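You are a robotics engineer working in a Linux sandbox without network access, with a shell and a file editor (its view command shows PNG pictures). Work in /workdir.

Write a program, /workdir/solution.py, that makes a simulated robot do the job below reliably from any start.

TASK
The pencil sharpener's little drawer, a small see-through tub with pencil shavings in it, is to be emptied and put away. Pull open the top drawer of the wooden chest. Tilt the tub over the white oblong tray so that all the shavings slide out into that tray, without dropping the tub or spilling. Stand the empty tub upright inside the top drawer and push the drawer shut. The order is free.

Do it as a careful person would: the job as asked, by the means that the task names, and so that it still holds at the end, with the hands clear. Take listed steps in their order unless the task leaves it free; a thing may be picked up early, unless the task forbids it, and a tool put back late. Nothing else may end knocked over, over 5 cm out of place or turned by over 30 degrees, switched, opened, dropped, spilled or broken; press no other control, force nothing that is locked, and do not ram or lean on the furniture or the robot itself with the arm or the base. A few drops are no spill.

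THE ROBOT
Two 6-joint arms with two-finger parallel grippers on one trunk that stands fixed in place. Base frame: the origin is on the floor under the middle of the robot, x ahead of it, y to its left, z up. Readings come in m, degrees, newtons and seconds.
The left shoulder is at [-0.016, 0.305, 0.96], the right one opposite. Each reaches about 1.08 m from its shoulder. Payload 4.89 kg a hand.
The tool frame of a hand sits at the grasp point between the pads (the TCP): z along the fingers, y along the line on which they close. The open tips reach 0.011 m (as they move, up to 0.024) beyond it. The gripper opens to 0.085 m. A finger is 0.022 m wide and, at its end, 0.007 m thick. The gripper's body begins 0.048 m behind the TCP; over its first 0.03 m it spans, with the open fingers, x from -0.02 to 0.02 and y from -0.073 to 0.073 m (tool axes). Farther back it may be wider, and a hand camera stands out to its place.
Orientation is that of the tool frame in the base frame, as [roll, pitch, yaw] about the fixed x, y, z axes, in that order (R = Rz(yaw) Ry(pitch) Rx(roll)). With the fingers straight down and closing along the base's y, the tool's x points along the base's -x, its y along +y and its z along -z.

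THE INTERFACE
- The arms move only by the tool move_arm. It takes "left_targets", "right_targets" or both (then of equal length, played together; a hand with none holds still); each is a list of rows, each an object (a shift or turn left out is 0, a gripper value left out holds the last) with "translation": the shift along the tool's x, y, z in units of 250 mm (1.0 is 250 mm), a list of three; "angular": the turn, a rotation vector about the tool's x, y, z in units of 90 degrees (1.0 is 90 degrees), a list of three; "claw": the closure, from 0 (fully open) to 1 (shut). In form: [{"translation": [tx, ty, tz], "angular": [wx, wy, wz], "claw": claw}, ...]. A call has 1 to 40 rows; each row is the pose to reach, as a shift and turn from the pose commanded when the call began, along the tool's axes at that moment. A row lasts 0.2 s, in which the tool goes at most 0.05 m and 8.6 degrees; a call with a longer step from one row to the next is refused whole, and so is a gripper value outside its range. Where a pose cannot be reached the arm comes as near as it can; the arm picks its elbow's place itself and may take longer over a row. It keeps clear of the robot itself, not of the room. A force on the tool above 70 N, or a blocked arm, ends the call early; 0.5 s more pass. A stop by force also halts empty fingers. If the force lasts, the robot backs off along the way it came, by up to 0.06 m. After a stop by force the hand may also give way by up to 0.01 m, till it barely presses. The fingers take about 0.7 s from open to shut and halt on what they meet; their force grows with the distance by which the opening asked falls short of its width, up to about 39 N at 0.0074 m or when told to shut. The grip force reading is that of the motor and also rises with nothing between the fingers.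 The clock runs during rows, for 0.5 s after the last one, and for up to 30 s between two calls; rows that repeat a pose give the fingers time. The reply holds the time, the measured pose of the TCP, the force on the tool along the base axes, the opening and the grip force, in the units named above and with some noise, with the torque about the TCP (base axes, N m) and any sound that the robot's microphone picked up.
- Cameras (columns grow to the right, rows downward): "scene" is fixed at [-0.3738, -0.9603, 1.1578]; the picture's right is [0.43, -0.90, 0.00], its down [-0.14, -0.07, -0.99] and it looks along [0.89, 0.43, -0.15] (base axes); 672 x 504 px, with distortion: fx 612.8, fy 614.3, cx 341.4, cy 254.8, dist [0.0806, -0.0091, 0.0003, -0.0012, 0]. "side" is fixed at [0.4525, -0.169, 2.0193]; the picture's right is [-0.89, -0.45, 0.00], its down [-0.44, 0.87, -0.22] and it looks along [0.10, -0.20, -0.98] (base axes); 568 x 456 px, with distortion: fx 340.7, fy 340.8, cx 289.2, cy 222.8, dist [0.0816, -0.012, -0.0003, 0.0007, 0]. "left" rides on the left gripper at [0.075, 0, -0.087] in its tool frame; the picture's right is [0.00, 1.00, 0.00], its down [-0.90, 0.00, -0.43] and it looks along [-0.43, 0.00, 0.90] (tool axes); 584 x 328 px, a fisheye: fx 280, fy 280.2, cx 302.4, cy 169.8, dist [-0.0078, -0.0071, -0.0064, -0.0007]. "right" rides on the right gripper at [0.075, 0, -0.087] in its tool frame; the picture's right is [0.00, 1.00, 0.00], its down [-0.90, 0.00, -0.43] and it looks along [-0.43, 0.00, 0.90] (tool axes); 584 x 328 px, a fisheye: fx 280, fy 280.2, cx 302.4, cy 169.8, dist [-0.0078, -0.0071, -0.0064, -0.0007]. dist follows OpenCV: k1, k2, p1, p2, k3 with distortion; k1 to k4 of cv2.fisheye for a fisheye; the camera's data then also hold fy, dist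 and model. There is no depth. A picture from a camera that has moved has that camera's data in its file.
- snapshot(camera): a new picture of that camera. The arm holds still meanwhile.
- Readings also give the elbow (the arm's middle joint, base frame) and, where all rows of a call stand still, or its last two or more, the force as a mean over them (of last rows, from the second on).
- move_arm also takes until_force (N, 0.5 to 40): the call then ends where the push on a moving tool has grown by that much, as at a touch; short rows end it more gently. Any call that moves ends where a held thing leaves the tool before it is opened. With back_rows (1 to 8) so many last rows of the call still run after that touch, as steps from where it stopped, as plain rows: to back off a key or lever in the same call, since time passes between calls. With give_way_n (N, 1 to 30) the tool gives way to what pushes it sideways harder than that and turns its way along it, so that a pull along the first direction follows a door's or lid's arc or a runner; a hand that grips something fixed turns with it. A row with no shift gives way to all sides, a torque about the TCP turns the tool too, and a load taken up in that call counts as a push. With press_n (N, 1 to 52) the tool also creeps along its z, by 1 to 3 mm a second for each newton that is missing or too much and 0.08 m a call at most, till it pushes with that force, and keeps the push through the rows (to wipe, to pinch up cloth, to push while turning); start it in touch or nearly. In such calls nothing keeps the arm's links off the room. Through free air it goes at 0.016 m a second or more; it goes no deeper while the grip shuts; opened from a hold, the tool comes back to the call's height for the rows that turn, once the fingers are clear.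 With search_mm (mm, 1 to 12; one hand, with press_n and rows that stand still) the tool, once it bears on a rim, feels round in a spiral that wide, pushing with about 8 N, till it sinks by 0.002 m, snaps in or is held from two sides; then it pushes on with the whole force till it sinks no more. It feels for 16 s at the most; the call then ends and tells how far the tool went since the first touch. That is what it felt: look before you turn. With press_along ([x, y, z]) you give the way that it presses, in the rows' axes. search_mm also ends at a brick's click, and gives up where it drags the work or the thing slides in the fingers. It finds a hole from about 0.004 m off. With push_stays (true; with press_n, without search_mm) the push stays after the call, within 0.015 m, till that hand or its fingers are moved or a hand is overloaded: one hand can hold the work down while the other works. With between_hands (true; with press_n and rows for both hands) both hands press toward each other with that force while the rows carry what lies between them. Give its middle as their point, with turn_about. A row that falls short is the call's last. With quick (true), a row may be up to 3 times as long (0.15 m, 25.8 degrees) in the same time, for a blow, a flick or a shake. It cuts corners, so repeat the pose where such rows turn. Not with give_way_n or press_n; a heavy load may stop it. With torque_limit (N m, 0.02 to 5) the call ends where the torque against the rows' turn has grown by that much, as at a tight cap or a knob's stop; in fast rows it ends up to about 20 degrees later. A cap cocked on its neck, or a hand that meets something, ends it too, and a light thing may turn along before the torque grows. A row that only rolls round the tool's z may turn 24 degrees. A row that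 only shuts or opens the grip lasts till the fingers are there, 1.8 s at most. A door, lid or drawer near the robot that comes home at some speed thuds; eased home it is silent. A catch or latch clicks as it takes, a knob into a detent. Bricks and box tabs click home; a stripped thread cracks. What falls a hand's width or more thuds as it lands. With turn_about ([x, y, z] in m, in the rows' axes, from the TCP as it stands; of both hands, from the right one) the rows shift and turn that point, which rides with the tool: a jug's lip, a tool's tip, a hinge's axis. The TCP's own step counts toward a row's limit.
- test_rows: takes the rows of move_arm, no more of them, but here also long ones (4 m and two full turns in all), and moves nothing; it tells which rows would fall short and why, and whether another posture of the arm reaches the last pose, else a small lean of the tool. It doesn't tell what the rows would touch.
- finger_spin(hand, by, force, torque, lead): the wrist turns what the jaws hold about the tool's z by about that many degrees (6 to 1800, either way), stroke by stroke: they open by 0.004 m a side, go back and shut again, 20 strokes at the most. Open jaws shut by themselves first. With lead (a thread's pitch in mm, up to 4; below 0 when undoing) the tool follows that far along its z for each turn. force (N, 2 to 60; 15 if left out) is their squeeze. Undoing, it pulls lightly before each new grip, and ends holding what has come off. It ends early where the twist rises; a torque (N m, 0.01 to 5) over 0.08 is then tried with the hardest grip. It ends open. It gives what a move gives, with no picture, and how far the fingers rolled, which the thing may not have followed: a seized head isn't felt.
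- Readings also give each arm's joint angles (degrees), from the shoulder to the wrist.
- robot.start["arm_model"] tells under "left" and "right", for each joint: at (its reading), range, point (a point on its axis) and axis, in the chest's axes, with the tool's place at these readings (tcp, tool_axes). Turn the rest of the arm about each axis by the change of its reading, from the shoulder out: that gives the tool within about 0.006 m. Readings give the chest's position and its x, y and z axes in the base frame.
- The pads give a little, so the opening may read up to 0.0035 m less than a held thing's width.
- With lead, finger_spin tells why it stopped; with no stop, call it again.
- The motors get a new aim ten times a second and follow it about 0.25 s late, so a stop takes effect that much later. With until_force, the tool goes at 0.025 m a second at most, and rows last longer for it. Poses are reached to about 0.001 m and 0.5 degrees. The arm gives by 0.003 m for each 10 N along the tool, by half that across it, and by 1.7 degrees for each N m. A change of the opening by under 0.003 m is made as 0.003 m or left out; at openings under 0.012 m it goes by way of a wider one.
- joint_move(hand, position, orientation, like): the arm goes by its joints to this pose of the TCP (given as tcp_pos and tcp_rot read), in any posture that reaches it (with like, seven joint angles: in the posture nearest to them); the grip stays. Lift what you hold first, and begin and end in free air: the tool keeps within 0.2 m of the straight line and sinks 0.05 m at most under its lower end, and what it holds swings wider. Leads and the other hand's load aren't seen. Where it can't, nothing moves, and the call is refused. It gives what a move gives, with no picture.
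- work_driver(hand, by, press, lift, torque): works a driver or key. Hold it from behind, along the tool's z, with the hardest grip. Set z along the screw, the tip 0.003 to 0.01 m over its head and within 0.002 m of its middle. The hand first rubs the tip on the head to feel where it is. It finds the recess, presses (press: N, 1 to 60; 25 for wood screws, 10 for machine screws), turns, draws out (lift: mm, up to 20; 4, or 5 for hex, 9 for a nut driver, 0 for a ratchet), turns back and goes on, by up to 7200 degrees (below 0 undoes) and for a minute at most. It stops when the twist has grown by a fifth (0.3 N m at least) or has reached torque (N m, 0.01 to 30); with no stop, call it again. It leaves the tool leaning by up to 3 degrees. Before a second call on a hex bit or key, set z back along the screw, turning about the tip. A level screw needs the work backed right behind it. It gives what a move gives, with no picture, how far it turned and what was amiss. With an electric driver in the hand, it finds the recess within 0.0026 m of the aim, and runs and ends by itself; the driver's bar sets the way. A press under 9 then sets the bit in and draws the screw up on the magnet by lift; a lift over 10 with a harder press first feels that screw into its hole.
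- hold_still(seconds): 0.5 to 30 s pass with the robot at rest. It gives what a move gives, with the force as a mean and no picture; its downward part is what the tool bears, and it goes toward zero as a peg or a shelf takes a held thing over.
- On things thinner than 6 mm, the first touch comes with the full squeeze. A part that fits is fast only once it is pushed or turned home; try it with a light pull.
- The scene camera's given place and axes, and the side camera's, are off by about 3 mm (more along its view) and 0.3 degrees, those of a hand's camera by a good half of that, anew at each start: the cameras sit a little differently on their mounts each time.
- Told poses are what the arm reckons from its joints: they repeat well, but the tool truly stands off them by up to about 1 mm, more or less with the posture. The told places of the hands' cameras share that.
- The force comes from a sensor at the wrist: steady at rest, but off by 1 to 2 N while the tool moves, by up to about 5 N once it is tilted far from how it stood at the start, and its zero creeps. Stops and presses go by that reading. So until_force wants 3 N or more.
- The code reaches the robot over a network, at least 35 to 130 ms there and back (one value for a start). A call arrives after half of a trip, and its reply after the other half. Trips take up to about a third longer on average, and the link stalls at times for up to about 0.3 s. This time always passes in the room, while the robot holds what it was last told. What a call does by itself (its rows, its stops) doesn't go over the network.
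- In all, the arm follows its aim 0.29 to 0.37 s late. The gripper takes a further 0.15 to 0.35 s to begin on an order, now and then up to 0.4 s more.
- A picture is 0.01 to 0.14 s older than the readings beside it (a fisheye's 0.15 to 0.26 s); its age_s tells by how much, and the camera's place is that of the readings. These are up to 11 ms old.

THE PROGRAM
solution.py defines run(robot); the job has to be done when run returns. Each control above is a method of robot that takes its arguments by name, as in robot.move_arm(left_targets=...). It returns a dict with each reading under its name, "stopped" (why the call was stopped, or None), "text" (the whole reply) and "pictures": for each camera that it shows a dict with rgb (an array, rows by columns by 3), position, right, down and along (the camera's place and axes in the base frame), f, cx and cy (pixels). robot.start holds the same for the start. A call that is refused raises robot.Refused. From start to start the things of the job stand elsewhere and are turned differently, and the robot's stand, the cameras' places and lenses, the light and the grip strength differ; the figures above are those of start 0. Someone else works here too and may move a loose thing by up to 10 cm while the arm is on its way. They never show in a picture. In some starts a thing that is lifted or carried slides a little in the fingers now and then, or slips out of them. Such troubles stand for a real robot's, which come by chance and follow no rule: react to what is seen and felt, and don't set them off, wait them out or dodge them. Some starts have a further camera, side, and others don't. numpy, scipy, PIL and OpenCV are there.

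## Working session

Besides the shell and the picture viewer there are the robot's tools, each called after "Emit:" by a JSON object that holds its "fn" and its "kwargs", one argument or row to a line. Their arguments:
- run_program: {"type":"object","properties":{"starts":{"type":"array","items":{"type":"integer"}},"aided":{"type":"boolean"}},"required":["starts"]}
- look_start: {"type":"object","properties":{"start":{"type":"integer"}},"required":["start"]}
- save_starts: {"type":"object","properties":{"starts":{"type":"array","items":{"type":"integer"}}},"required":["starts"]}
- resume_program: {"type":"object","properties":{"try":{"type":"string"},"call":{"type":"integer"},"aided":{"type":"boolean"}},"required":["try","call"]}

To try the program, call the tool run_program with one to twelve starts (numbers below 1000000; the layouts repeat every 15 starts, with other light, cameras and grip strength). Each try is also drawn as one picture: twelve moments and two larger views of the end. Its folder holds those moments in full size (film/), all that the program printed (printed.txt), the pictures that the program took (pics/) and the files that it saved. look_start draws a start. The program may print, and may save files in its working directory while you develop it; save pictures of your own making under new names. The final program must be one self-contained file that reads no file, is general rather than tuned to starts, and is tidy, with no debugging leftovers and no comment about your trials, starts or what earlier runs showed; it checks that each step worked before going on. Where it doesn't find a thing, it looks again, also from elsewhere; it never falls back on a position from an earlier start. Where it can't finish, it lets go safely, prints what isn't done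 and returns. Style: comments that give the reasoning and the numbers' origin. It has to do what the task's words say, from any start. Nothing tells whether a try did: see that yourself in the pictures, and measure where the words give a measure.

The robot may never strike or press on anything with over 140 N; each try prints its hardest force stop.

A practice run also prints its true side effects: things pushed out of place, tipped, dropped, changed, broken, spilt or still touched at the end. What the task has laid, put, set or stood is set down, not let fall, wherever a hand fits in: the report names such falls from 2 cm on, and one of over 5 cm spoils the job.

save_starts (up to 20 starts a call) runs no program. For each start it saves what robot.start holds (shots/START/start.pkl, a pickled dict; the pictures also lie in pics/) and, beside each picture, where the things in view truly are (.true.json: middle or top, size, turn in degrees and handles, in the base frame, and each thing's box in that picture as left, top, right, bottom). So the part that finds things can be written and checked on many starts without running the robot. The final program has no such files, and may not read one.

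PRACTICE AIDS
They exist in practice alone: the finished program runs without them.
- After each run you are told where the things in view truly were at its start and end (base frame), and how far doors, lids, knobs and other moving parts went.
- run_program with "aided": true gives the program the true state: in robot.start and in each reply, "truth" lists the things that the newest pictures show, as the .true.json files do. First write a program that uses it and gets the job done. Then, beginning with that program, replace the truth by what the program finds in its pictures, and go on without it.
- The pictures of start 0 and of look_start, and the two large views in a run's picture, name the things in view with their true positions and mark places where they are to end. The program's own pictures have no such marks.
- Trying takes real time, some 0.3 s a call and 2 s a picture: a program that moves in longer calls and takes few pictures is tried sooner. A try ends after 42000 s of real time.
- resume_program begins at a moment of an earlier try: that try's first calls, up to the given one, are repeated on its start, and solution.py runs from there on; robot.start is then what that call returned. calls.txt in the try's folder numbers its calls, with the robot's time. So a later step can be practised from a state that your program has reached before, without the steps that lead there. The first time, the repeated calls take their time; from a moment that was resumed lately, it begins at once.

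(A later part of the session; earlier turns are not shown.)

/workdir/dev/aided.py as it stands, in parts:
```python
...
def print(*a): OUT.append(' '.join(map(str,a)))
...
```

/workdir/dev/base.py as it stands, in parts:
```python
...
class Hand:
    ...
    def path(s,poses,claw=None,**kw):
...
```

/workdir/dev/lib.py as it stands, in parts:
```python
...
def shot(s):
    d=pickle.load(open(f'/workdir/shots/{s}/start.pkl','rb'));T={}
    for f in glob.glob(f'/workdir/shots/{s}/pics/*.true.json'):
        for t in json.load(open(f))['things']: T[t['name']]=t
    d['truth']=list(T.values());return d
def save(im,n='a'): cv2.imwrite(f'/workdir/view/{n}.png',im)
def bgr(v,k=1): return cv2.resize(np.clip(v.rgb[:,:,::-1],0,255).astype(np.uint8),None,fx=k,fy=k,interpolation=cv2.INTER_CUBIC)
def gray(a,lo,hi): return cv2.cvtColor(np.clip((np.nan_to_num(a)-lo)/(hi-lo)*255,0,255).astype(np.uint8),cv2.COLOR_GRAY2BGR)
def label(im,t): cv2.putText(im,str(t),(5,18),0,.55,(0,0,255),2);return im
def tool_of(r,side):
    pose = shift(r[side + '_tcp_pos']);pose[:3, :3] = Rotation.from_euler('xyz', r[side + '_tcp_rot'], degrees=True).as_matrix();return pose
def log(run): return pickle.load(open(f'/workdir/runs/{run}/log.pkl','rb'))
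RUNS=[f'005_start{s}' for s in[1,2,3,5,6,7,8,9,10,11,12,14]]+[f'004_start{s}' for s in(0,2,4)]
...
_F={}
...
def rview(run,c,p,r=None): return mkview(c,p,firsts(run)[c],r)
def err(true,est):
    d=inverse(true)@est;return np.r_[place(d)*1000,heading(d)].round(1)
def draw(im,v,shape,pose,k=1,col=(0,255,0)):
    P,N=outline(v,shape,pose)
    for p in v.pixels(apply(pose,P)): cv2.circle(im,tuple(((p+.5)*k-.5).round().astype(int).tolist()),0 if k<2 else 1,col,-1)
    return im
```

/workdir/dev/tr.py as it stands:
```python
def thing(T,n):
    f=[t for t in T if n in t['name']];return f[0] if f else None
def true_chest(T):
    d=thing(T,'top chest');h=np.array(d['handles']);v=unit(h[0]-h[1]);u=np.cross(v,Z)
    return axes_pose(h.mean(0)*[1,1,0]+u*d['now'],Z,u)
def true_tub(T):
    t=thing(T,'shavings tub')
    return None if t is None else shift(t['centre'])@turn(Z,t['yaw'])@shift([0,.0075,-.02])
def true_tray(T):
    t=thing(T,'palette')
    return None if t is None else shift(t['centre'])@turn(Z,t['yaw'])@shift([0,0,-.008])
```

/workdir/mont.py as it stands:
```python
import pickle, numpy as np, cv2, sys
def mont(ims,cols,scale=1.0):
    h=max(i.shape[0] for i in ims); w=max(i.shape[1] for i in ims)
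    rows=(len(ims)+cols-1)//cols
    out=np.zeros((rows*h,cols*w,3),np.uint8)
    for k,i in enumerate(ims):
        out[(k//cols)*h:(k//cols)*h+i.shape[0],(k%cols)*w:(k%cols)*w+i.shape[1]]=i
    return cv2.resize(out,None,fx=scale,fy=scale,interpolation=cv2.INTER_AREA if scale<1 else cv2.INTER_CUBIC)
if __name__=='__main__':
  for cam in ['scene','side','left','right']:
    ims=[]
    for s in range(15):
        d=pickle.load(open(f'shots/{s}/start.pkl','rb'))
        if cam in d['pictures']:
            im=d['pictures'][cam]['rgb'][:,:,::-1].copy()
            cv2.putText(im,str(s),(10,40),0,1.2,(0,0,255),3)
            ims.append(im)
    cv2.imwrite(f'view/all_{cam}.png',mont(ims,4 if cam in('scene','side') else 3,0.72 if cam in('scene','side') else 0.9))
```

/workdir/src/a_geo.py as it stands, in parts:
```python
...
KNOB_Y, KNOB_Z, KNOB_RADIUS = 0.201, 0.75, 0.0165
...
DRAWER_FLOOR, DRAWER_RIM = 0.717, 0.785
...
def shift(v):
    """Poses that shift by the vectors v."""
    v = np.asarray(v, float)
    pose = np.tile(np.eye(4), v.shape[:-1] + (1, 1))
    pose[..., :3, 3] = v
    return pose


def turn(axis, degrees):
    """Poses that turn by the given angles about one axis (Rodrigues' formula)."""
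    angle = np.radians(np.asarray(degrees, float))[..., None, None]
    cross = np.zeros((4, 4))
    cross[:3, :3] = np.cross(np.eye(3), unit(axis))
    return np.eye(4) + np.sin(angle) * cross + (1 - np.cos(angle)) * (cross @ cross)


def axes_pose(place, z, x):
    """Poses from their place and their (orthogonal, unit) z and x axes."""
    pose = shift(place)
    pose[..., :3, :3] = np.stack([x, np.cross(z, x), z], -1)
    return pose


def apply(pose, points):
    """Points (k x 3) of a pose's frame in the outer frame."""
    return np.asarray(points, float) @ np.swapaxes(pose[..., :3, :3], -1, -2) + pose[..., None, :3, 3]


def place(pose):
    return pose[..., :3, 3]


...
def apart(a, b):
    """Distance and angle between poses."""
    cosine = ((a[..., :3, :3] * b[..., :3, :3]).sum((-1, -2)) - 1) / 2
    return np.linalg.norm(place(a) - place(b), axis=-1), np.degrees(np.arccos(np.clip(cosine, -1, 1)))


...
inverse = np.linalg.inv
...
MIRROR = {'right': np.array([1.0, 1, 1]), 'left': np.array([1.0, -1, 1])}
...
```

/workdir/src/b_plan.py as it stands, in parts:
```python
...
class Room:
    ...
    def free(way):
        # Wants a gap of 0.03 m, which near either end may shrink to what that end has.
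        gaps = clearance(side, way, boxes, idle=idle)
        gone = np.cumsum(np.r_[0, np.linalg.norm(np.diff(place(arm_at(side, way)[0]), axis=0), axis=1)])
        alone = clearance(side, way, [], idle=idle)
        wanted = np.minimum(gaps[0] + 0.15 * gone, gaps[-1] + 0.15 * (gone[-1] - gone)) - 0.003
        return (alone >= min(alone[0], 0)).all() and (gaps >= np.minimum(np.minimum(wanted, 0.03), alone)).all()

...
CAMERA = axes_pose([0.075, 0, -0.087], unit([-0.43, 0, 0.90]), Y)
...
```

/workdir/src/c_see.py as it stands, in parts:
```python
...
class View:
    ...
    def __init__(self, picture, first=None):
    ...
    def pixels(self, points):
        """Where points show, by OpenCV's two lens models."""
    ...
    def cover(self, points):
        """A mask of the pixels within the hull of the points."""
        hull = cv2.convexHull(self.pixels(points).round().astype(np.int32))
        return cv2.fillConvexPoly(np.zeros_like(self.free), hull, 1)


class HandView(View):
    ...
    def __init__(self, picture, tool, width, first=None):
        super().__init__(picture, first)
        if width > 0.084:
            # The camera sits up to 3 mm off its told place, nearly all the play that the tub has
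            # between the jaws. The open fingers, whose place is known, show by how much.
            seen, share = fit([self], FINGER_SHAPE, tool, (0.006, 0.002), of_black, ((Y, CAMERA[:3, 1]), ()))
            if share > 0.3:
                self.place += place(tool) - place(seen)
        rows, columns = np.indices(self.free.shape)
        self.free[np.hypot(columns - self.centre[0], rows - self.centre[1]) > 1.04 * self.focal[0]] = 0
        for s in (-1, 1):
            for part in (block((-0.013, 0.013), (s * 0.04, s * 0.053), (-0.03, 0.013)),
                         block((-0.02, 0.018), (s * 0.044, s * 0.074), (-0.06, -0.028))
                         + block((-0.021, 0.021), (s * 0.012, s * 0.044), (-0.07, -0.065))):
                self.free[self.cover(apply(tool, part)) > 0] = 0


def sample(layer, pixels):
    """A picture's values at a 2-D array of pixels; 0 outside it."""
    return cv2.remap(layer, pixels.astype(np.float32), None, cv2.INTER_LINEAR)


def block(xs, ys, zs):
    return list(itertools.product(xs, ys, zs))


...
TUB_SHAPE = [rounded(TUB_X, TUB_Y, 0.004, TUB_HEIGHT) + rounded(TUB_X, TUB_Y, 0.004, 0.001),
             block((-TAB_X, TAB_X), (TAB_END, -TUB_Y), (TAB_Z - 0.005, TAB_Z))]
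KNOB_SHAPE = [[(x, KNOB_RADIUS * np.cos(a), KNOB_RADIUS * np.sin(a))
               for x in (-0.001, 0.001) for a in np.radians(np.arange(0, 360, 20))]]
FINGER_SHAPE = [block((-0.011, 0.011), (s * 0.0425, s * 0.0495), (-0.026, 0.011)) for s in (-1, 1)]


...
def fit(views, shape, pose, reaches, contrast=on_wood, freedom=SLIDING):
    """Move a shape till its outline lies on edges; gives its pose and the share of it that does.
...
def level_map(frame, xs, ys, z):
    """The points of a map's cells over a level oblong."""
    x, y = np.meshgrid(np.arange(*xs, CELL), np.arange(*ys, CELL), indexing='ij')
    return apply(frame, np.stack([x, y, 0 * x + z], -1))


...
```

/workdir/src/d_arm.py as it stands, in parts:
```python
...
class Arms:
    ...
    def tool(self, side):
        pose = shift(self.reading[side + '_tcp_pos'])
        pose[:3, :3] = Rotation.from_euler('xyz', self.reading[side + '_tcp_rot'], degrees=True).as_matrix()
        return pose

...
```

View /workdir/view/a.png

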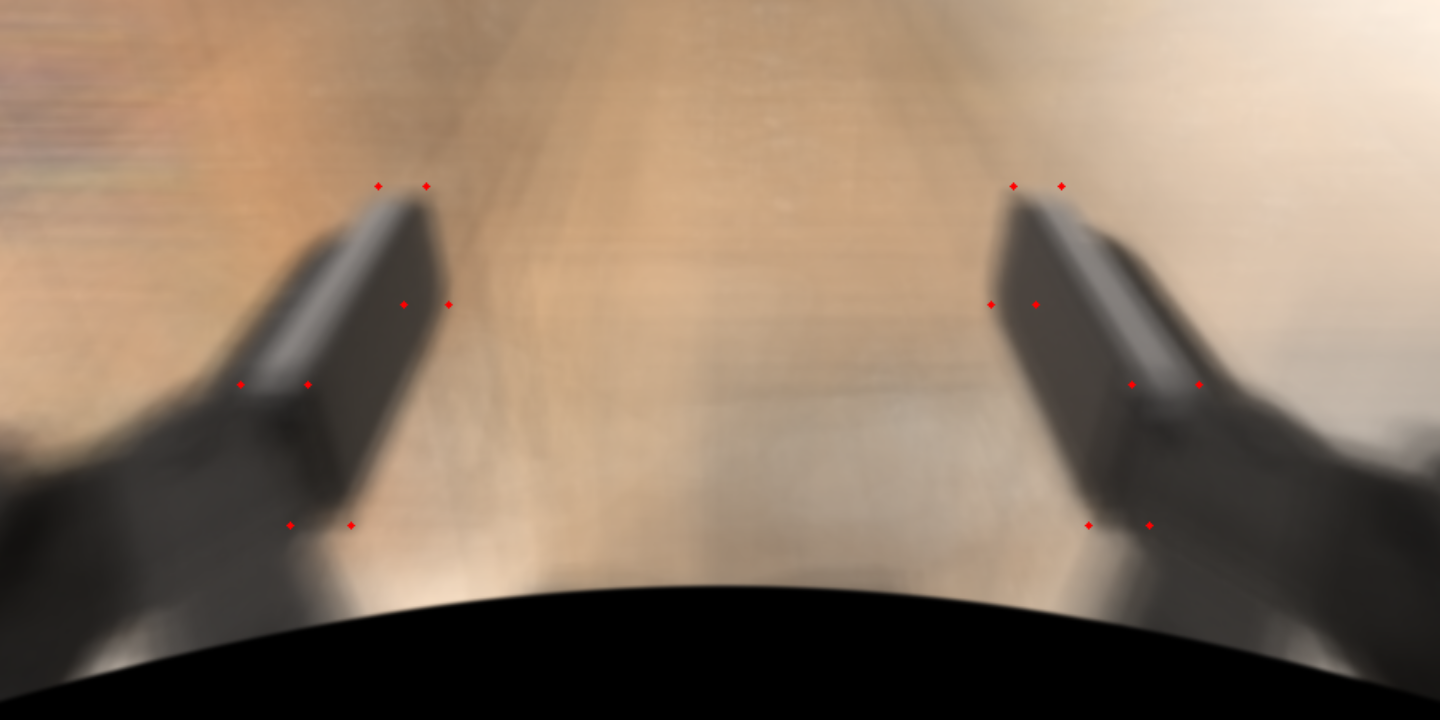

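```bash
cd /workdir && python3 - <<'EOF'
p='src/c_see.py';s=open(p).read()
a=s.index("            seen, share = fit([self], FINGER_SHAPE");b=s.index("        rows, columns = np.indices")
s=s[:a]+'''            offsets = [self._finger_offset(tool, s) for s in (-1, 1)]
            if abs(offsets[0] - offsets[1]) < 0.005:
                self.place -= np.mean(offsets) * tool[:3, 1]
'''+s[b:]
s=s.replace('''                self.free[self.cover(apply(tool, part)) > 0] = 0
''','''                self.free[self.cover(apply(tool, part)) > 0] = 0

    def _finger_offset(self, tool, sign):
        # Where the black pad's far edge shows, along the tool's y from where it should.
        offsets = np.linspace(-0.007, 0.007, 57)
        z, y = np.meshgrid(np.linspace(-0.018, 0.008, 14), sign * 0.0425 + offsets, indexing='ij')
        light = sample(self.light, self.pixels(apply(tool, np.stack([0 * y - 0.011, y, z], -1))))
        steps = -sign * np.median(ndimage.gaussian_filter1d(light, 2, order=1), 0)
        return offsets[steps.argmax()] if steps.max() > 0.05 else np.nan
''')
s=s.replace('''FINGER_SHAPE = [block((-0.011, 0.011), (s * 0.0425, s * 0.0495), (-0.026, 0.011)) for s in (-1, 1)]
''','')
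open(p,'w').write(s)
EOF
cat > dev/t.py <<'EOF'
import sys;sys.path.insert(0,'/workdir/dev')
from lib import *
ims=[];E=[];rng=np.random.default_rng(0)
for run in RUNS:
    L=log(run);o=[]
    for t,c,p,r in L:
        if t=='pre' and c in MIRROR:
            T=true_tub(r['truth']);tool=tool_of(r,c);v0=rview(run,c,p);v=rview(run,c,p,r)
            S=T@shift([*rng.uniform(-.008,.008,2),0])@turn(Z,rng.uniform(-5,5))
            a,qa=fit([v0],TUB_SHAPE,S,(.015,.005,.002));b,qb=fit([v],TUB_SHAPE,S,(.015,.005,.002))
            ax=np.array([tool[:3,1],np.cross(tool[:3,1],Z)])
            E.append(np.r_[ax@(place(a)-place(T)),ax@(place(b)-place(T))]*1000)
            allo=[[rview(run,c2,p2)._finger_offset(tool_of(r2,c2),s)*1000 for s in(-1,1)] for t2,c2,p2,r2 in L if c2==c and t2 in('over','in','pre','hr1','hpile')]
            print(run[9:],E[-1].round(1),err(T,b),round(qb,2),np.mean(allo,1).round(1),np.diff(allo).ravel().round(1))
print(np.mean(E,0),np.std(E,0))
EOF
python3 dev/t.py
```

```text
1 [ 1.1  0.4 -0.1  0.3] [ 0.1  0.3  0.  -0. ] 0.54 [1.6 1.8 nan 1.3 1.  1.3] [0.3 0.5 nan 1.  1.  1.5]
2 [ 1.7 -3.   0.6 -2.9] [ 3.  -0.6  0.  -0.2] 0.56 [1.7 2.1 2.1 1.1 2.8 1.8] [1.5 0.7 1.7 1.3 0.5 2. ]
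3 [ 1.7 -0.6  0.5 -0.7] [-0.4 -0.7  0.  -0.3] 0.48 [ 0.5  0.9  nan  1.3 -0.1  0.6] [-1.5 -1.3  nan -1.  -1.2 -1.8]
5 [ 1.6  1.6 -0.1  1.5] [-0.1 -1.5  0.  -0.1] 0.37 [1.1 1.8 1.5 1.5] [2.2 2.  2.  0.5]
6 [1.1 1.2 0.3 1.3] [ 0.3 -1.2  0.  -0.1] 0.57 [0.7 0.2 0.5 0.9 1.  1.3] [ 0.  -0.5 -1.   0.8  0.5  0. ]
7 [0.7 0.2 0.7 0.1] [-0.1 -0.7  0.   0.1] 0.58 [ nan  1.  -0.6 -0.1 -0.1  0.4] [ nan  0.  -1.3  0.3 -0.3  0.2]
8 [-1.2 -0.9 -0.  -0.8] [ 0.  -0.8  0.   0.2] 0.43 [-0.9 -1.  -0.7 -1.1 -1.4 -0.9] [0.8 0.5 0.5 0.3 0.7 0.8]
9 [ 1.   3.3 -0.6  3.2] [-0.6 -3.3  0.   0.1] 0.56 [nan nan 1.7 1.6 2.  2.1] [ nan  nan -1.5 -1.2  0.   0.2]
10 [0.3 3.2 0.8 3.2] [-3.2 -0.8  0.   0.1] 0.6 [-0.5 -0.6 -0.9 -0.5 -1.3 -1. ] [-2.  -2.2 -2.2 -1.5 -2.  -2. ]
11 [ 0.4 -1.1  0.4 -1.1] [-0.4 -1.1  0.   0.2] 0.55 [ 0.   0.   nan  0.  -1.3  0. ] [ 0.   0.   nan  0.   0.5 -0.5]
12 [-2.  -1.3 -0.5 -1.3] [ 0.5 -1.3  0.  -0.5] 0.52 [ nan  nan  0.7 -1.4 -1.  -1.3] [nan nan 4.  2.8 2.  2. ]
14 [ 0.8 -1.4 -0.2 -1.5] [ 0.2 -1.5  0.   0.1] 0.53 [-1.1  nan  1.3  1.  -1.1  nan] [-0.8  nan  0.   0.  -0.3  nan]
0 [-1.  -0.9 -1.  -0.9] [ 1.  -0.9  0.   0.1] 0.58 [ nan  nan  0.  -0.1  0.4  nan] [ nan  nan  1.   0.3 -0.2  nan]
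4 [-3.  -1.1 -3.  -1.1] [-1.1 -2.9  0.  -0. ] 0.57 [ nan -2.6 -2.8  nan  0.1 -2.1] [ nan -0.3  0.   nan -0.7 -0.7]
[ 0.245 -0.054 -0.148 -0.05 ] [1.394 1.741 0.928 1.722]
```

```bash
cd /workdir && cat > dev/t.py <<'EOF'
import sys;sys.path.insert(0,'/workdir/dev')
from lib import *
ims=[]
for run in RUNS:
    for t,c,p,r in log(run):
        if t=='pre' and c in MIRROR:
            tool=tool_of(r,c);v=rview(run,c,p);row=[]
            for sign in(-1,1):
                offsets = np.linspace(-0.007, 0.007, 57)
                z, y = np.meshgrid(np.linspace(-0.018, 0.008, 14), sign * 0.0425 + offsets, indexing='ij')
                px=v.pixels(apply(tool, np.stack([0 * y - 0.011, y, z], -1)))
                light = sample(v.light,px )
                steps = -sign * np.median(ndimage.gaussian_filter1d(light, 2, order=1), 0)
                print(run[9:],sign,round(offsets[steps.argmax()]*1000,1),steps.max().round(3),end=' | ')
            print()
            ims.append(label(bgr(v)[100:,120:480].copy(),run[9:]))
save(mont(ims,4,1.1))
EOF
python3 dev/t.py
```

```text
1 -1 0.7 0.094 | 1 1 1.8 0.149 | 
2 -1 0.5 0.156 | 2 1 1.8 0.191 | 
3 -1 1.8 0.115 | 3 1 0.7 0.185 | 
5 -1 0.7 0.115 | 5 1 2.8 0.081 | 
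6 -1 0.5 0.092 | 6 1 1.3 0.154 | 
7 -1 -0.3 0.092 | 7 1 0.0 0.058 | 
8 -1 -1.3 0.095 | 8 1 -1.0 0.111 | 
9 -1 2.2 0.178 | 9 1 1.0 0.126 | 
10 -1 0.3 0.127 | 10 1 -1.3 0.174 | 
11 -1 0.0 0.185 | 11 1 0.0 0.058 | 
12 -1 -2.8 0.085 | 12 1 0.0 0.168 | 
14 -1 1.0 0.181 | 14 1 1.0 0.149 | 
0 -1 -0.3 0.128 | 0 1 0.0 0.127 | 
4 -1 -2.0 0.156 | 4 1 -2.3 0.024 | 
```

View /workdir/view/a.png

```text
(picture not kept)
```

```bash
cd /workdir && python3 - <<'EOF'
p='src/c_see.py';s=open(p).read()
a=s.index("        if width > 0.084:");b=s.index("        rows, columns = np.indices")
s=s[:a]+'''        # The camera sits up to 3 mm off its told place, nearly all the play that the tub has between
        # the jaws. The far edges of the open, black pads show by how much, summed over its pictures.
        offsets = np.linspace(-0.007, 0.007, 57)
        self.pad_edges = np.zeros((2, len(offsets))) if first is None else first.pad_edges
        for edge, s in zip(self.pad_edges, (-1, 1) if width > 0.084 else ()):
            z, y = np.meshgrid(np.linspace(-0.018, 0.008, 14), s * 0.0425 + offsets, indexing='ij')
            light = sample(self.light, self.pixels(apply(tool, np.stack([0 * y - 0.011, y, z], -1))))
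            edge -= s * np.median(ndimage.gaussian_filter1d(light, 2, order=1), 0)
        if self.pad_edges.max(1).min() > 0.1:
            self.place -= offsets[self.pad_edges.argmax(1)].mean() * tool[:3, 1]
'''+s[b:]
a=s.index("\n    def _finger_offset");b=s.index("\n\ndef sample")
s=s[:a]+s[b:]
open(p,'w').write(s)
EOF
sed -n 62,92p src/c_see.py
cat >> dev/lib.py <<'EOF'
def views(run,tags=None,cams=('left','right')):
    _F.pop(int(run.split('start')[1]),None)
    for t,c,p,r in log(run):
        if c in cams:
            v=rview(run,c,p,r if c in MIRROR else None)
            if tags is None or t in tags: yield t,c,v,r
EOF
cat > dev/t.py <<'EOF'
import sys;sys.path.insert(0,'/workdir/dev')
from lib import *
ims=[];E=[];rng=np.random.default_rng(0)
for run in RUNS:
    for t,c,v,r in views(run,['pre']):
            T=true_tub(r['truth']);tool=tool_of(r,c)
            S=T@shift([*rng.uniform(-.008,.008,2),0])@turn(Z,rng.uniform(-5,5))
            b,qb=fit([v],TUB_SHAPE,S,(.015,.005,.002))
            ax=np.array([tool[:3,1],np.cross(tool[:3,1],Z)])
            E.append(ax@(place(b)-place(T))*1000)
print(np.round(E,1).T,np.mean(E,0),np.std(E,0))
for run in RUNS:
    for t,c,v,r in views(run,['k1']):
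        ims.append(label(bgr(v),run[9:]+c))
save(mont(ims,3,.85))
EOF
python3 dev/t.py
```

```text
class HandView(View):
    """A picture from a hand's camera, whose corners are black and which shows the fingers."""

    def __init__(self, picture, tool, width, first=None):
        super().__init__(picture, first)
        # The camera sits up to 3 mm off its told place, nearly all the play that the tub has between
        # the jaws. The far edges of the open, black pads show by how much, summed over its pictures.
        offsets = np.linspace(-0.007, 0.007, 57)
        self.pad_edges = np.zeros((2, len(offsets))) if first is None else first.pad_edges
        for edge, s in zip(self.pad_edges, (-1, 1) if width > 0.084 else ()):
            z, y = np.meshgrid(np.linspace(-0.018, 0.008, 14), s * 0.0425 + offsets, indexing='ij')
            light = sample(self.light, self.pixels(apply(tool, np.stack([0 * y - 0.011, y, z], -1))))
            edge -= s * np.median(ndimage.gaussian_filter1d(light, 2, order=1), 0)
        if self.pad_edges.max(1).min() > 0.1:
            self.place -= offsets[self.pad_edges.argmax(1)].mean() * tool[:3, 1]
        rows, columns = np.indices(self.free.shape)
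        self.free[np.hypot(columns - self.centre[0], rows - self.centre[1]) > 1.04 * self.focal[0]] = 0
        for s in (-1, 1):
            for part in (block((-0.013, 0.013), (s * 0.04, s * 0.053), (-0.03, 0.013)),
                         block((-0.02, 0.018), (s * 0.044, s * 0.074), (-0.06, -0.028))
                         + block((-0.021, 0.021), (s * 0.012, s * 0.044), (-0.07, -0.065))):
                self.free[self.cover(apply(tool, part)) > 0] = 0


def sample(layer, pixels):
    """A picture's values at a 2-D array of pixels; 0 outside it."""
    return cv2.remap(layer, pixels.astype(np.float32), None, cv2.INTER_LINEAR)


[[-0.5 -0.   0.8  1.   0.5  2.7 -0.2 -0.1  1.   0.4 -3.2  0.9 -1.8 -0.3]
 [ 0.4 -3.  -0.7  1.6  1.2  0.2 -0.8  3.2  3.2 -1.1 -1.3 -1.4 -0.9 -1.2]] [ 0.082 -0.052] [1.334 1.732]
```

View /workdir/view/a.png

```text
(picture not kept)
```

```bash
cd /workdir && cat > dev/t.py <<'EOF'
import sys;sys.path.insert(0,'/workdir/dev')
from lib import *
def mount(p,r,c):
    m=inverse(tool_of(r,c))@axes_pose(p['position'],np.array(p['along']),np.array(p['right']))@inverse(CAMERA)
    return np.r_[place(m)*1000,Rotation.from_matrix(m[:3,:3]).as_rotvec(degrees=True)].round(2)
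for s in range(6):
    d=shot(s)
    for c in MIRROR: print(s,c,mount(d['pictures'][c],d,c))
print({k:v for k,v in d['pictures']['left'].items() if k!='rgb'})
for run in ['005_start7','005_start12']:
    for t,c,p,r in log(run):
        if c=='right': print(run,t,mount(p,r,c),r[c+'_width'],p.get('age_s'))
EOF
python3 dev/t.py
```

```text
0 right [-0.47  0.66  0.   -0.    0.15 -0.01]
0 left [-0.1   0.16 -0.73  0.06  0.13 -0.03]
1 right [-0.4  -0.38 -0.13  0.01  0.13 -0.02]
1 left [ 0.01 -0.53 -0.92 -0.02  0.14 -0.03]
2 right [-0.79  0.62 -0.1   0.02  0.11 -0.03]
2 left [-0.87 -0.04 -1.08  0.04  0.09 -0.02]
3 right [ 0.53 -1.24 -0.28  0.07  0.09  0.03]
3 left [ 0.8  -0.77 -0.91  0.05  0.06  0.06]
4 right [ 0.9   1.07 -0.03 -0.07  0.16  0.1 ]
4 left [ 0.47  0.55 -1.17  0.    0.18  0.11]
5 right [ 1.   -0.69 -0.19 -0.02  0.04 -0.06]
5 left [ 0.76 -0.65 -1.15  0.02  0.04 -0.06]
{'position': array([0.432, 0.237, 1.302]), 'right': array([-0.001,  1.   , -0.   ]), 'down': array([0.903, 0.001, 0.43 ]), 'along': array([ 0.43 ,  0.   , -0.903]), 'f': 280.0, 'cx': 302.4, 'cy': 169.8, 'fy': 280.2, 'dist': array([-0.008, -0.007, -0.006, -0.001]), 'model': 'fisheye', 'age_s': 0.178}
005_start7 over [ 0.34  1.29  0.09 -0.    0.19 -0.02] 0.0852 0.168
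005_start7 over [ 0.07  1.74 -0.18  0.01  0.22 -0.02] 0.0852 0.169
005_start7 k0 [-0.44 -1.04  0.51  0.09  0.02  0.06] 0.0852 0.154
005_start7 k1 [-0.34 -1.07  0.65  0.08 -0.05  0.09] 0.0852 0.155
005_start7 k2 [-0.   -0.71  0.65 -0.04 -0.03  0.01] 0.0341 0.176
005_start7 k3 [-0.34 -1.02  0.57 -0.01 -0.03  0.02] 0.0341 0.176
005_start7 k4 [-0.27 -0.98  0.72 -0.02 -0.02  0.07] 0.0847 0.155
005_start7 in [-1.25  0.24 -0.69 -0.13 -0.03 -0.  ] 0.0847 0.163
005_start7 pre [ 0.63  0.88  0.22 -0.02  0.21 -0.01] 0.0847 0.179
005_start7 pre2 [ 0.3   1.18  0.58 -0.07  0.13  0.01] 0.0847 0.167
005_start7 at [ 0.6   1.02  0.61 -0.    0.15  0.  ] 0.0847 0.157
005_start7 h0 [ 0.68  1.03  0.56 -0.04  0.14 -0.03] 0.0809 0.18
005_start7 h1 [ 0.11  1.19  0.7   0.    0.16 -0.01] 0.0809 0.18
005_start7 h2 [-0.38  1.14 -0.8  -0.11  0.07 -0.09] 0.0809 0.154
005_start7 h60 [-0.89  0.38  0.08 -0.06  0.11 -0.02] 0.0809 0.152
005_start7 h105 [-0.51 -0.39  0.48 -0.06  0.02  0.07] 0.0809 0.172
005_start7 h120 [-0.37 -0.31  0.68 -0.09 -0.01 -0.01] 0.0809 0.161
005_start7 h130 [-0.46 -0.75  0.74 -0.09 -0.02  0.03] 0.0809 0.163
005_start7 hb55 [-0.89  0.97 -0.18 -0.08  0.04 -0.06] 0.0809 0.176
005_start7 hb0 [-0.38  1.2  -0.78 -0.15  0.05 -0.05] 0.0809 0.172
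005_start7 hd0 [-0.42  0.85 -1.02 -0.03  0.02 -0.09] 0.0804 0.18
005_start7 hd1 [-0.72  0.82 -0.98 -0.08  0.   -0.08] 0.0804 0.163
005_start7 hd2 [-0.56  0.88 -1.01 -0.06  0.02 -0.07] 0.0804 0.18
005_start7 hr0 [-0.76  0.59 -1.13 -0.06  0.02 -0.07] 0.0852 0.159
005_start7 hr1 [-0.52  0.7  -1.08 -0.1   0.04 -0.08] 0.0852 0.169
005_start7 hpile [-0.    1.22 -0.22 -0.04  0.11 -0.05] 0.0852 0.174
005_start7 k5 [-0.31 -0.9   0.47  0.08  0.    0.07] 0.0852 0.174
005_start7 k6 [-0.62 -0.87  0.63  0.03 -0.01  0.06] 0.0852 0.161
005_start12 over [ 0.75 -1.42 -0.01 -0.1   0.15 -0.02] 0.0851 0.247
005_start12 over [ 0.93 -0.94  0.16 -0.04  0.06 -0.05] 0.0851 0.242
005_start12 k0 [-0.15  1.14 -1.1   0.02  0.01  0.  ] 0.0851 0.24
005_start12 k1 [ 0.06  1.39 -1.    0.01 -0.06 -0.01] 0.0851 0.231
005_start12 k2 [ 0.18  1.22 -0.86  0.   -0.06 -0.01] 0.034 0.239
005_start12 k3 [ 0.01  1.3  -0.9   0.08  0.04 -0.03] 0.034 0.23
005_start12 k4 [ 0.05  1.38 -0.76 -0.05 -0.04 -0.05] 0.0851 0.246
005_start12 in [ 1.28  0.65  0.11 -0.05 -0.07 -0.09] 0.0851 0.257
005_start12 pre [-0.14 -1.43 -0.84  0.01  0.16 -0.02] 0.0851 0.237
005_start12 pre2 [-0.1  -1.16 -0.78  0.06  0.11 -0.02] 0.0851 0.234
005_start12 at [-0.37 -1.49 -0.58  0.1   0.11 -0.02] 0.0851 0.243
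005_start12 h0 [-0.48 -1.34 -0.57  0.05  0.12  0.02] 0.0759 0.258
005_start12 h1 [-0.38 -0.87 -0.81  0.01  0.17  0.01] 0.0759 0.249
005_start12 h2 [-0.26 -1.26 -0.62  0.07  0.14 -0.03] 0.0759 0.238
005_start12 h60 [-1.15 -0.62  0.25  0.02  0.07 -0.09] 0.0759 0.231
005_start12 h105 [-0.68  0.71  0.82  0.02  0.06 -0.06] 0.0759 0.247
005_start12 h120 [-0.43  0.99  0.79 -0.01  0.01 -0.15] 0.0759 0.249
005_start12 h130 [-0.42  0.86  0.71 -0.01 -0.04 -0.07] 0.0759 0.246
005_start12 hb55 [-1.03 -0.44  0.42  0.02  0.08 -0.04] 0.0759 0.232
005_start12 hb0 [-0.27 -1.45 -0.31  0.1   0.16 -0.02] 0.0759 0.244
005_start12 hd0 [-0.56 -0.75 -1.04  0.06  0.14  0.02] 0.0759 0.254
005_start12 hd1 [-0.55 -0.82 -1.16  0.03  0.1   0.02] 0.0759 0.229
005_start12 hd2 [-0.14 -0.83 -0.81  0.07  0.15 -0.  ] 0.0759 0.234
005_start12 hr0 [-0.44 -1.02 -0.87  0.07  0.14 -0.01] 0.0849 0.233
005_start12 hr1 [-0.62 -1.   -0.78  0.07  0.16  0.02] 0.0849 0.235
005_start12 hpile [-0.66 -1.47 -0.54  0.02  0.16 -0.06] 0.0849 0.237
005_start12 k5 [-0.26  1.08 -0.7  -0.04 -0.01 -0.07] 0.0849 0.248
005_start12 k6 [-0.05  1.12 -1.13  0.04 -0.04 -0.  ] 0.0851 0.229
```

```bash
cd /workdir && python3 - <<'EOF'
p='src/c_see.py';s=open(p).read()
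s=s.replace('''        super().__init__(picture, first)
        # The camera sits''','''        super().__init__(picture, first)
        self.tool, self.place = tool, place(tool @ CAMERA)     # so that both share the arm's error
        # The camera sits''')
open(p,'w').write(s)
EOF
cat > dev/t.py <<'EOF'
import sys;sys.path.insert(0,'/workdir/dev')
from lib import *
def mount(p,r,c):
    m=inverse(tool_of(r,c))@axes_pose(p['position'],np.array(p['along']),np.array(p['right']))@inverse(CAMERA)
    return np.r_[place(m)*1000,Rotation.from_matrix(m[:3,:3]).as_rotvec(degrees=True)].round(2)
M=[mount(shot(s)['pictures'][c],shot(s),c) for s in range(80) for c in MIRROR];print(np.min(M,0),np.max(M,0))
ims=[];E=[];rng=np.random.default_rng(0)
for run in RUNS:
    for t,c,v,r in views(run,['pre']):
            T=true_tub(r['truth']);tool=tool_of(r,c)
            S=T@shift([*rng.uniform(-.008,.008,2),0])@turn(Z,rng.uniform(-5,5))
            b,qb=fit([v],TUB_SHAPE,S,(.015,.005,.002))
            ax=np.array([tool[:3,1],np.cross(tool[:3,1],Z)])
            E.append(ax@(place(b)-place(T))*1000)
print(np.round(E,1).T,np.mean(E,0),np.std(E,0))
for run in RUNS:
    for t,c,v,r in views(run,['k1','k4','k5','k6']):
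        d=thing(r['truth'],'top chest');C=true_chest(r['truth'])
        K=min([C@shift([-d['now'],y,KNOB_Z]) for y in(-KNOB_Y,KNOB_Y)],key=lambda k:apart(k,v.tool)[0])
        k,q=fit([v],KNOB_SHAPE,K@shift([0,*rng.uniform(-.012,.012,2)]),(.02,.008,.003),freedom=((Y,Z),()))
        k2,q2=fit([v],KNOB_SHAPE,K@shift(rng.uniform(-.012,.012,3)),(.02,.008,.003),freedom=((X,Y,Z),()))
        print(run[9:],t,err(K,k),round(q,2),err(K,k2),round(q2,2))
        if t=='k1': ims.append(label(draw(bgr(v,3),v,KNOB_SHAPE,k,3)[350:650,750:1050].copy(),run[9:]+c))
save(mont(ims,5,.85))
EOF
python3 dev/t.py
```

```text
[-1.39 -1.43 -1.51 -0.12 -0.09 -0.21] [2.18 1.44 0.53 0.17 0.18 0.16]
[[ 0.3  0.8  0.5 -0.3  0.1  0.7  0.  -0.6  0.6  0.4 -0.5 -0.4 -0.9 -0.7]
 [ 0.9 -2.  -1.3  1.4  1.2  0.5 -2.4  1.9  2.7 -2.4 -2.2 -1.6 -0.2 -1.7]] [ 0.015 -0.371] [0.55 1.72]
1 k1 [ 0.   0.3 -1.6  0. ] 0.62 [ 8.6  0.3 -5.7  0. ] 0.62
1 k4 [ 0.  -0.1 -1.6  0. ] 0.61 [ 1.5 -0.1 -2.2  0. ] 0.61
1 k5 [ 0.  -0.2 -1.5  0. ] 0.63 [ 2.3 -0.1 -2.5  0. ] 0.63
1 k6 [ 0.   0.1 -1.7  0. ] 0.61 [ 3.6  0.1 -3.4  0. ] 0.62
2 k1 [ 0.  -0.3  0.4  0. ] 0.59 [ 6.4 -0.3 -2.6  0. ] 0.58
2 k4 [0.  0.  0.2 0. ] 0.57 [-1.2  0.   0.7  0. ] 0.57
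2 k5 [0.  0.  0.1 0. ] 0.61 [-0.8  0.1  0.3  0. ] 0.61
2 k6 [0.  0.1 0.1 0. ] 0.6 [ 0.2  0.1 -0.1  0. ] 0.6
3 k1 [ 0.  -0.4 -1.8  0. ] 0.61 [ 0.5 -0.4 -2.2  0. ] 0.61
3 k4 [ 0.  -0.6 -2.4  0. ] 0.57 [11.7 -1.7 -9.1  0. ] 0.45
3 k5 [ 0.  -0.2 -2.7  0. ] 0.56 [ 7.8 -1.2 -6.9  0. ] 0.49
3 k6 [ 0.  -0.3 -2.1  0. ] 0.6 [-0.8 -0.3 -1.6  0. ] 0.6
5 k1 [0.  0.2 0.4 0. ] 0.6 [-1.1  0.4  1.1  0. ] 0.6
5 k4 [ 0.  -0.1  0.2  0. ] 0.6 [-2.4 -0.   1.4  0. ] 0.6
5 k5 [0.  0.3 0.6 0. ] 0.58 [ 8.7 -0.3 -3.4  0. ] 0.5
5 k6 [0.  0.6 0.8 0. ] 0.63 [-0.1  0.5  0.8  0. ] 0.63
6 k1 [ 0.  -0.2 -2.8  0. ] 0.5 [ 8.2 -0.2 -7.9  0. ] 0.53
6 k4 [ 0.  -0.1 -2.6  0. ] 0.63 [ 3.4 -0.2 -4.6  0. ] 0.65
6 k5 [ 0.  -0.1 -3.   0. ] 0.57 [ 4.4 -0.3 -5.7  0. ] 0.59
6 k6 [ 0.  -0.  -3.1  0. ] 0.49 [ 5.7 -0.2 -6.6  0. ] 0.52
7 k1 [ 0.  -0.2  1.2  0. ] 0.53 [ 9.  -3.4 -3.8  0. ] 0.49
7 k4 [ 0.  -0.   0.5  0. ] 0.51 [-1.6  0.4  1.4  0. ] 0.52
7 k5 [ 0.  -0.2  0.8  0. ] 0.54 [-1.4  0.2  1.5  0. ] 0.54
7 k6 [ 0.  -0.6  1.   0. ] 0.53 [ 1.9 -1.2 -0.1  0. ] 0.53
8 k1 [ 0.  -0.1 -1.8  0. ] 0.68 [ 3.1 -0.  -3.2  0. ] 0.69
8 k4 [ 0.  -0.3 -1.5  0. ] 0.68 [11.5 -0.8 -7.1  0. ] 0.6
8 k5 [ 0.  -0.2 -1.7  0. ] 0.7 [14.1 -0.9 -8.4  0. ] 0.6
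8 k6 [ 0.  -0.1 -1.5  0. ] 0.71 [ 6.   0.  -4.4  0. ] 0.71
9 k1 [ 0.  -0.6  1.6 -0. ] 0.48 [ 6.  -0.7  0.2 -0. ] 0.51
9 k4 [ 0.  -0.3  1.3 -0. ] 0.44 [ 3.9 -0.3  0.3 -0. ] 0.44
9 k5 [ 0.  -0.3  1.  -0. ] 0.45 [ 1.9 -0.3  0.7 -0. ] 0.45
9 k6 [ 0.  -0.2  1.5 -0. ] 0.47 [ 5.4 -0.1  0.2 -0. ] 0.49
10 k1 [ 0.  -0.2 -2.   0. ] 0.73 [13.1 -0.8 -8.5  0. ] 0.67
10 k4 [ 0.  -0.3 -2.3  0. ] 0.7 [-0.2 -0.2 -2.2  0. ] 0.7
10 k5 [ 0.  -0.2 -2.3  0. ] 0.69 [-0.6 -0.2 -2.1  0. ] 0.69
10 k6 [ 0.  -0.3 -1.8  0. ] 0.71 [15.1 -1.5 -9.6  0. ] 0.62
11 k1 [ 0.  -0.2 -3.3  0. ] 0.61 [ 4.2 -0.6 -4.6  0. ] 0.62
11 k4 [ 0.  -0.2 -3.5  0. ] 0.61 [ 1.6 -0.3 -4.   0. ] 0.61
11 k5 [ 0.  -0.6 -3.5  0. ] 0.6 [ 2.2 -0.8 -4.1  0. ] 0.6
11 k6 [ 0.   0.3 -3.8  0. ] 0.68 [ 23.   -0.5 -12.4   0. ] 0.51
12 k1 [ 0.  -1.9 -2.8  0. ] 0.56 [ 1.8 -2.5 -3.7  0. ] 0.55
12 k4 [ 0.  -1.3 -3.1  0. ] 0.57 [-1.8 -0.8 -2.1  0. ] 0.58
12 k5 [ 0.  -1.5 -3.1  0. ] 0.54 [-1.1 -1.1 -2.6  0. ] 0.54
12 k6 [ 0.  -1.9 -2.8  0. ] 0.53 [ 1.2 -2.2 -3.5  0. ] 0.53
14 k1 [ 0.  -0.2 -0.2  0. ] 0.56 [ 6.2 -1.  -1.5  0. ] 0.58
14 k4 [ 0.  -0.  -0.9  0. ] 0.54 [ 3.3 -0.4 -1.4  0. ] 0.54
14 k5 [ 0.  -0.2 -1.1  0. ] 0.56 [19.  -4.1 -4.4  0. ] 0.47
14 k6 [ 0.  -0.4 -0.6  0. ] 0.55 [ 8.9 -1.8 -2.2  0. ] 0.59
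0 k1 [ 0.  -0.4  0.7 -0. ] 0.5 [ 9.4 -0.4 -1.5 -0. ] 0.56
0 k4 [ 0.  -0.1  0.4  0. ] 0.53 [ 5.   0.1 -0.5  0. ] 0.54
0 k5 [ 0.  -0.1  0.6  0. ] 0.55 [ 8.2 -0.1 -1.1  0. ] 0.56
0 k6 [ 0.  -0.5  1.  -0. ] 0.51 [11.  -0.5 -1.6 -0. ] 0.55
2 k1 [ 0.  -0.3  0.6  0. ] 0.6 [ 5.4 -0.4 -1.9  0. ] 0.59
2 k4 [ 0.  -0.2 -0.6  0. ] 0.57 [-1.1 -0.2  0.   0. ] 0.57
4 k1 [ 0.   0.  -1.3  0. ] 0.6 [10.9  0.1 -6.3  0. ] 0.57
4 k4 [ 0.   0.2 -1.2  0. ] 0.67 [-0.9  0.1 -0.7  0. ] 0.67
4 k5 [ 0.   0.1 -1.2  0. ] 0.65 [-1.5  0.2 -0.6  0. ] 0.66
4 k6 [ 0.   0.1 -0.8  0. ] 0.61 [ 9.2 -0.2 -5.3  0. ] 0.58
```

View /workdir/view/a.png

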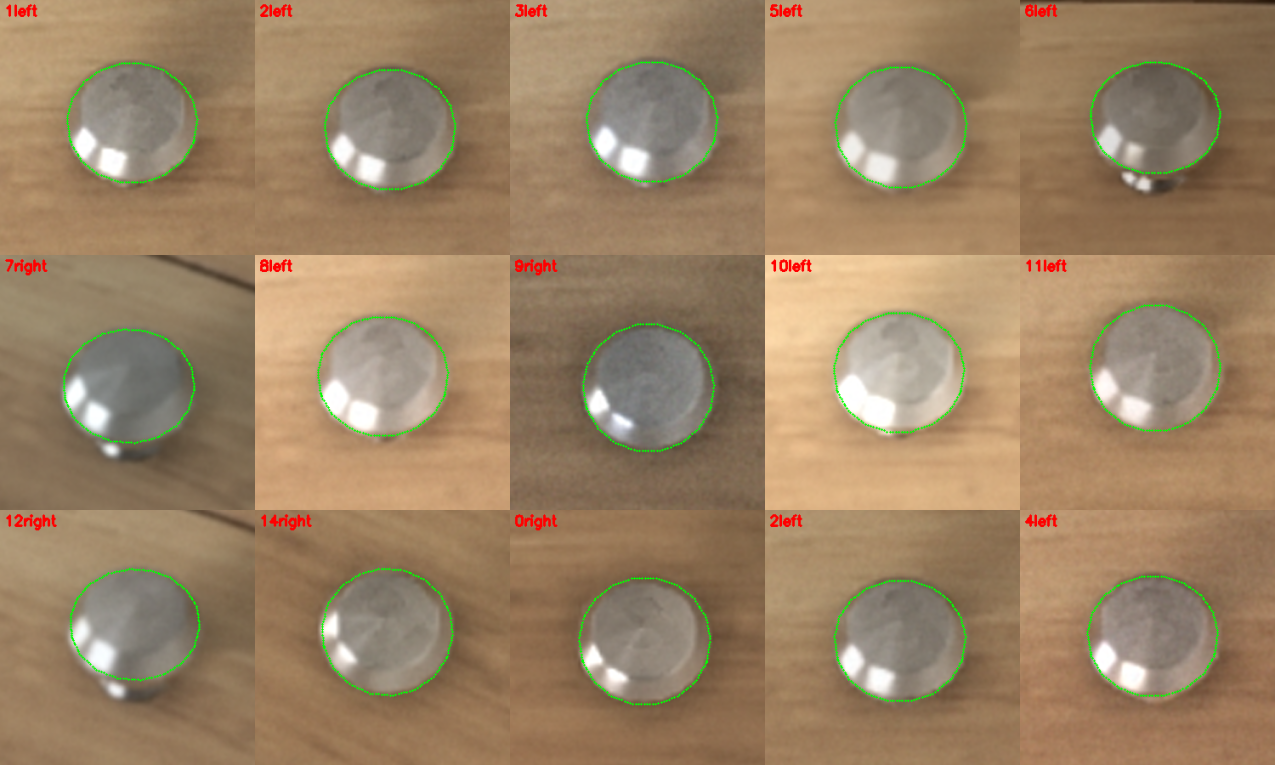

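```bash
cd /workdir && cat > dev/t.py <<'EOF'
import sys;sys.path.insert(0,'/workdir/dev')
from lib import *
ims=[]
for run in RUNS:
    for t,c,v,r in views(run,['in']):
        d=thing(r['truth'],'top chest');C=true_chest(r['truth']);D=C@shift(-d['now']*X)
        P=level_map(D,(0,.38),(-.42,.42),DRAWER_FLOOR);px=v.pixels(P)
        a=np.clip(sample(v.rgb,px)*(.3+.7*sample(v.free,px))[...,None],0,255).astype(np.uint8)[::-1,::-1,::-1]
        ims.append(label(np.vstack([a,gray(sample(v.warmth,px),-.4,.4)[::-1,::-1]]).copy(),run[9:]+c))
save(mont(ims,4,1.4))
EOF
python3 dev/t.py
```

```text
(no output)
```

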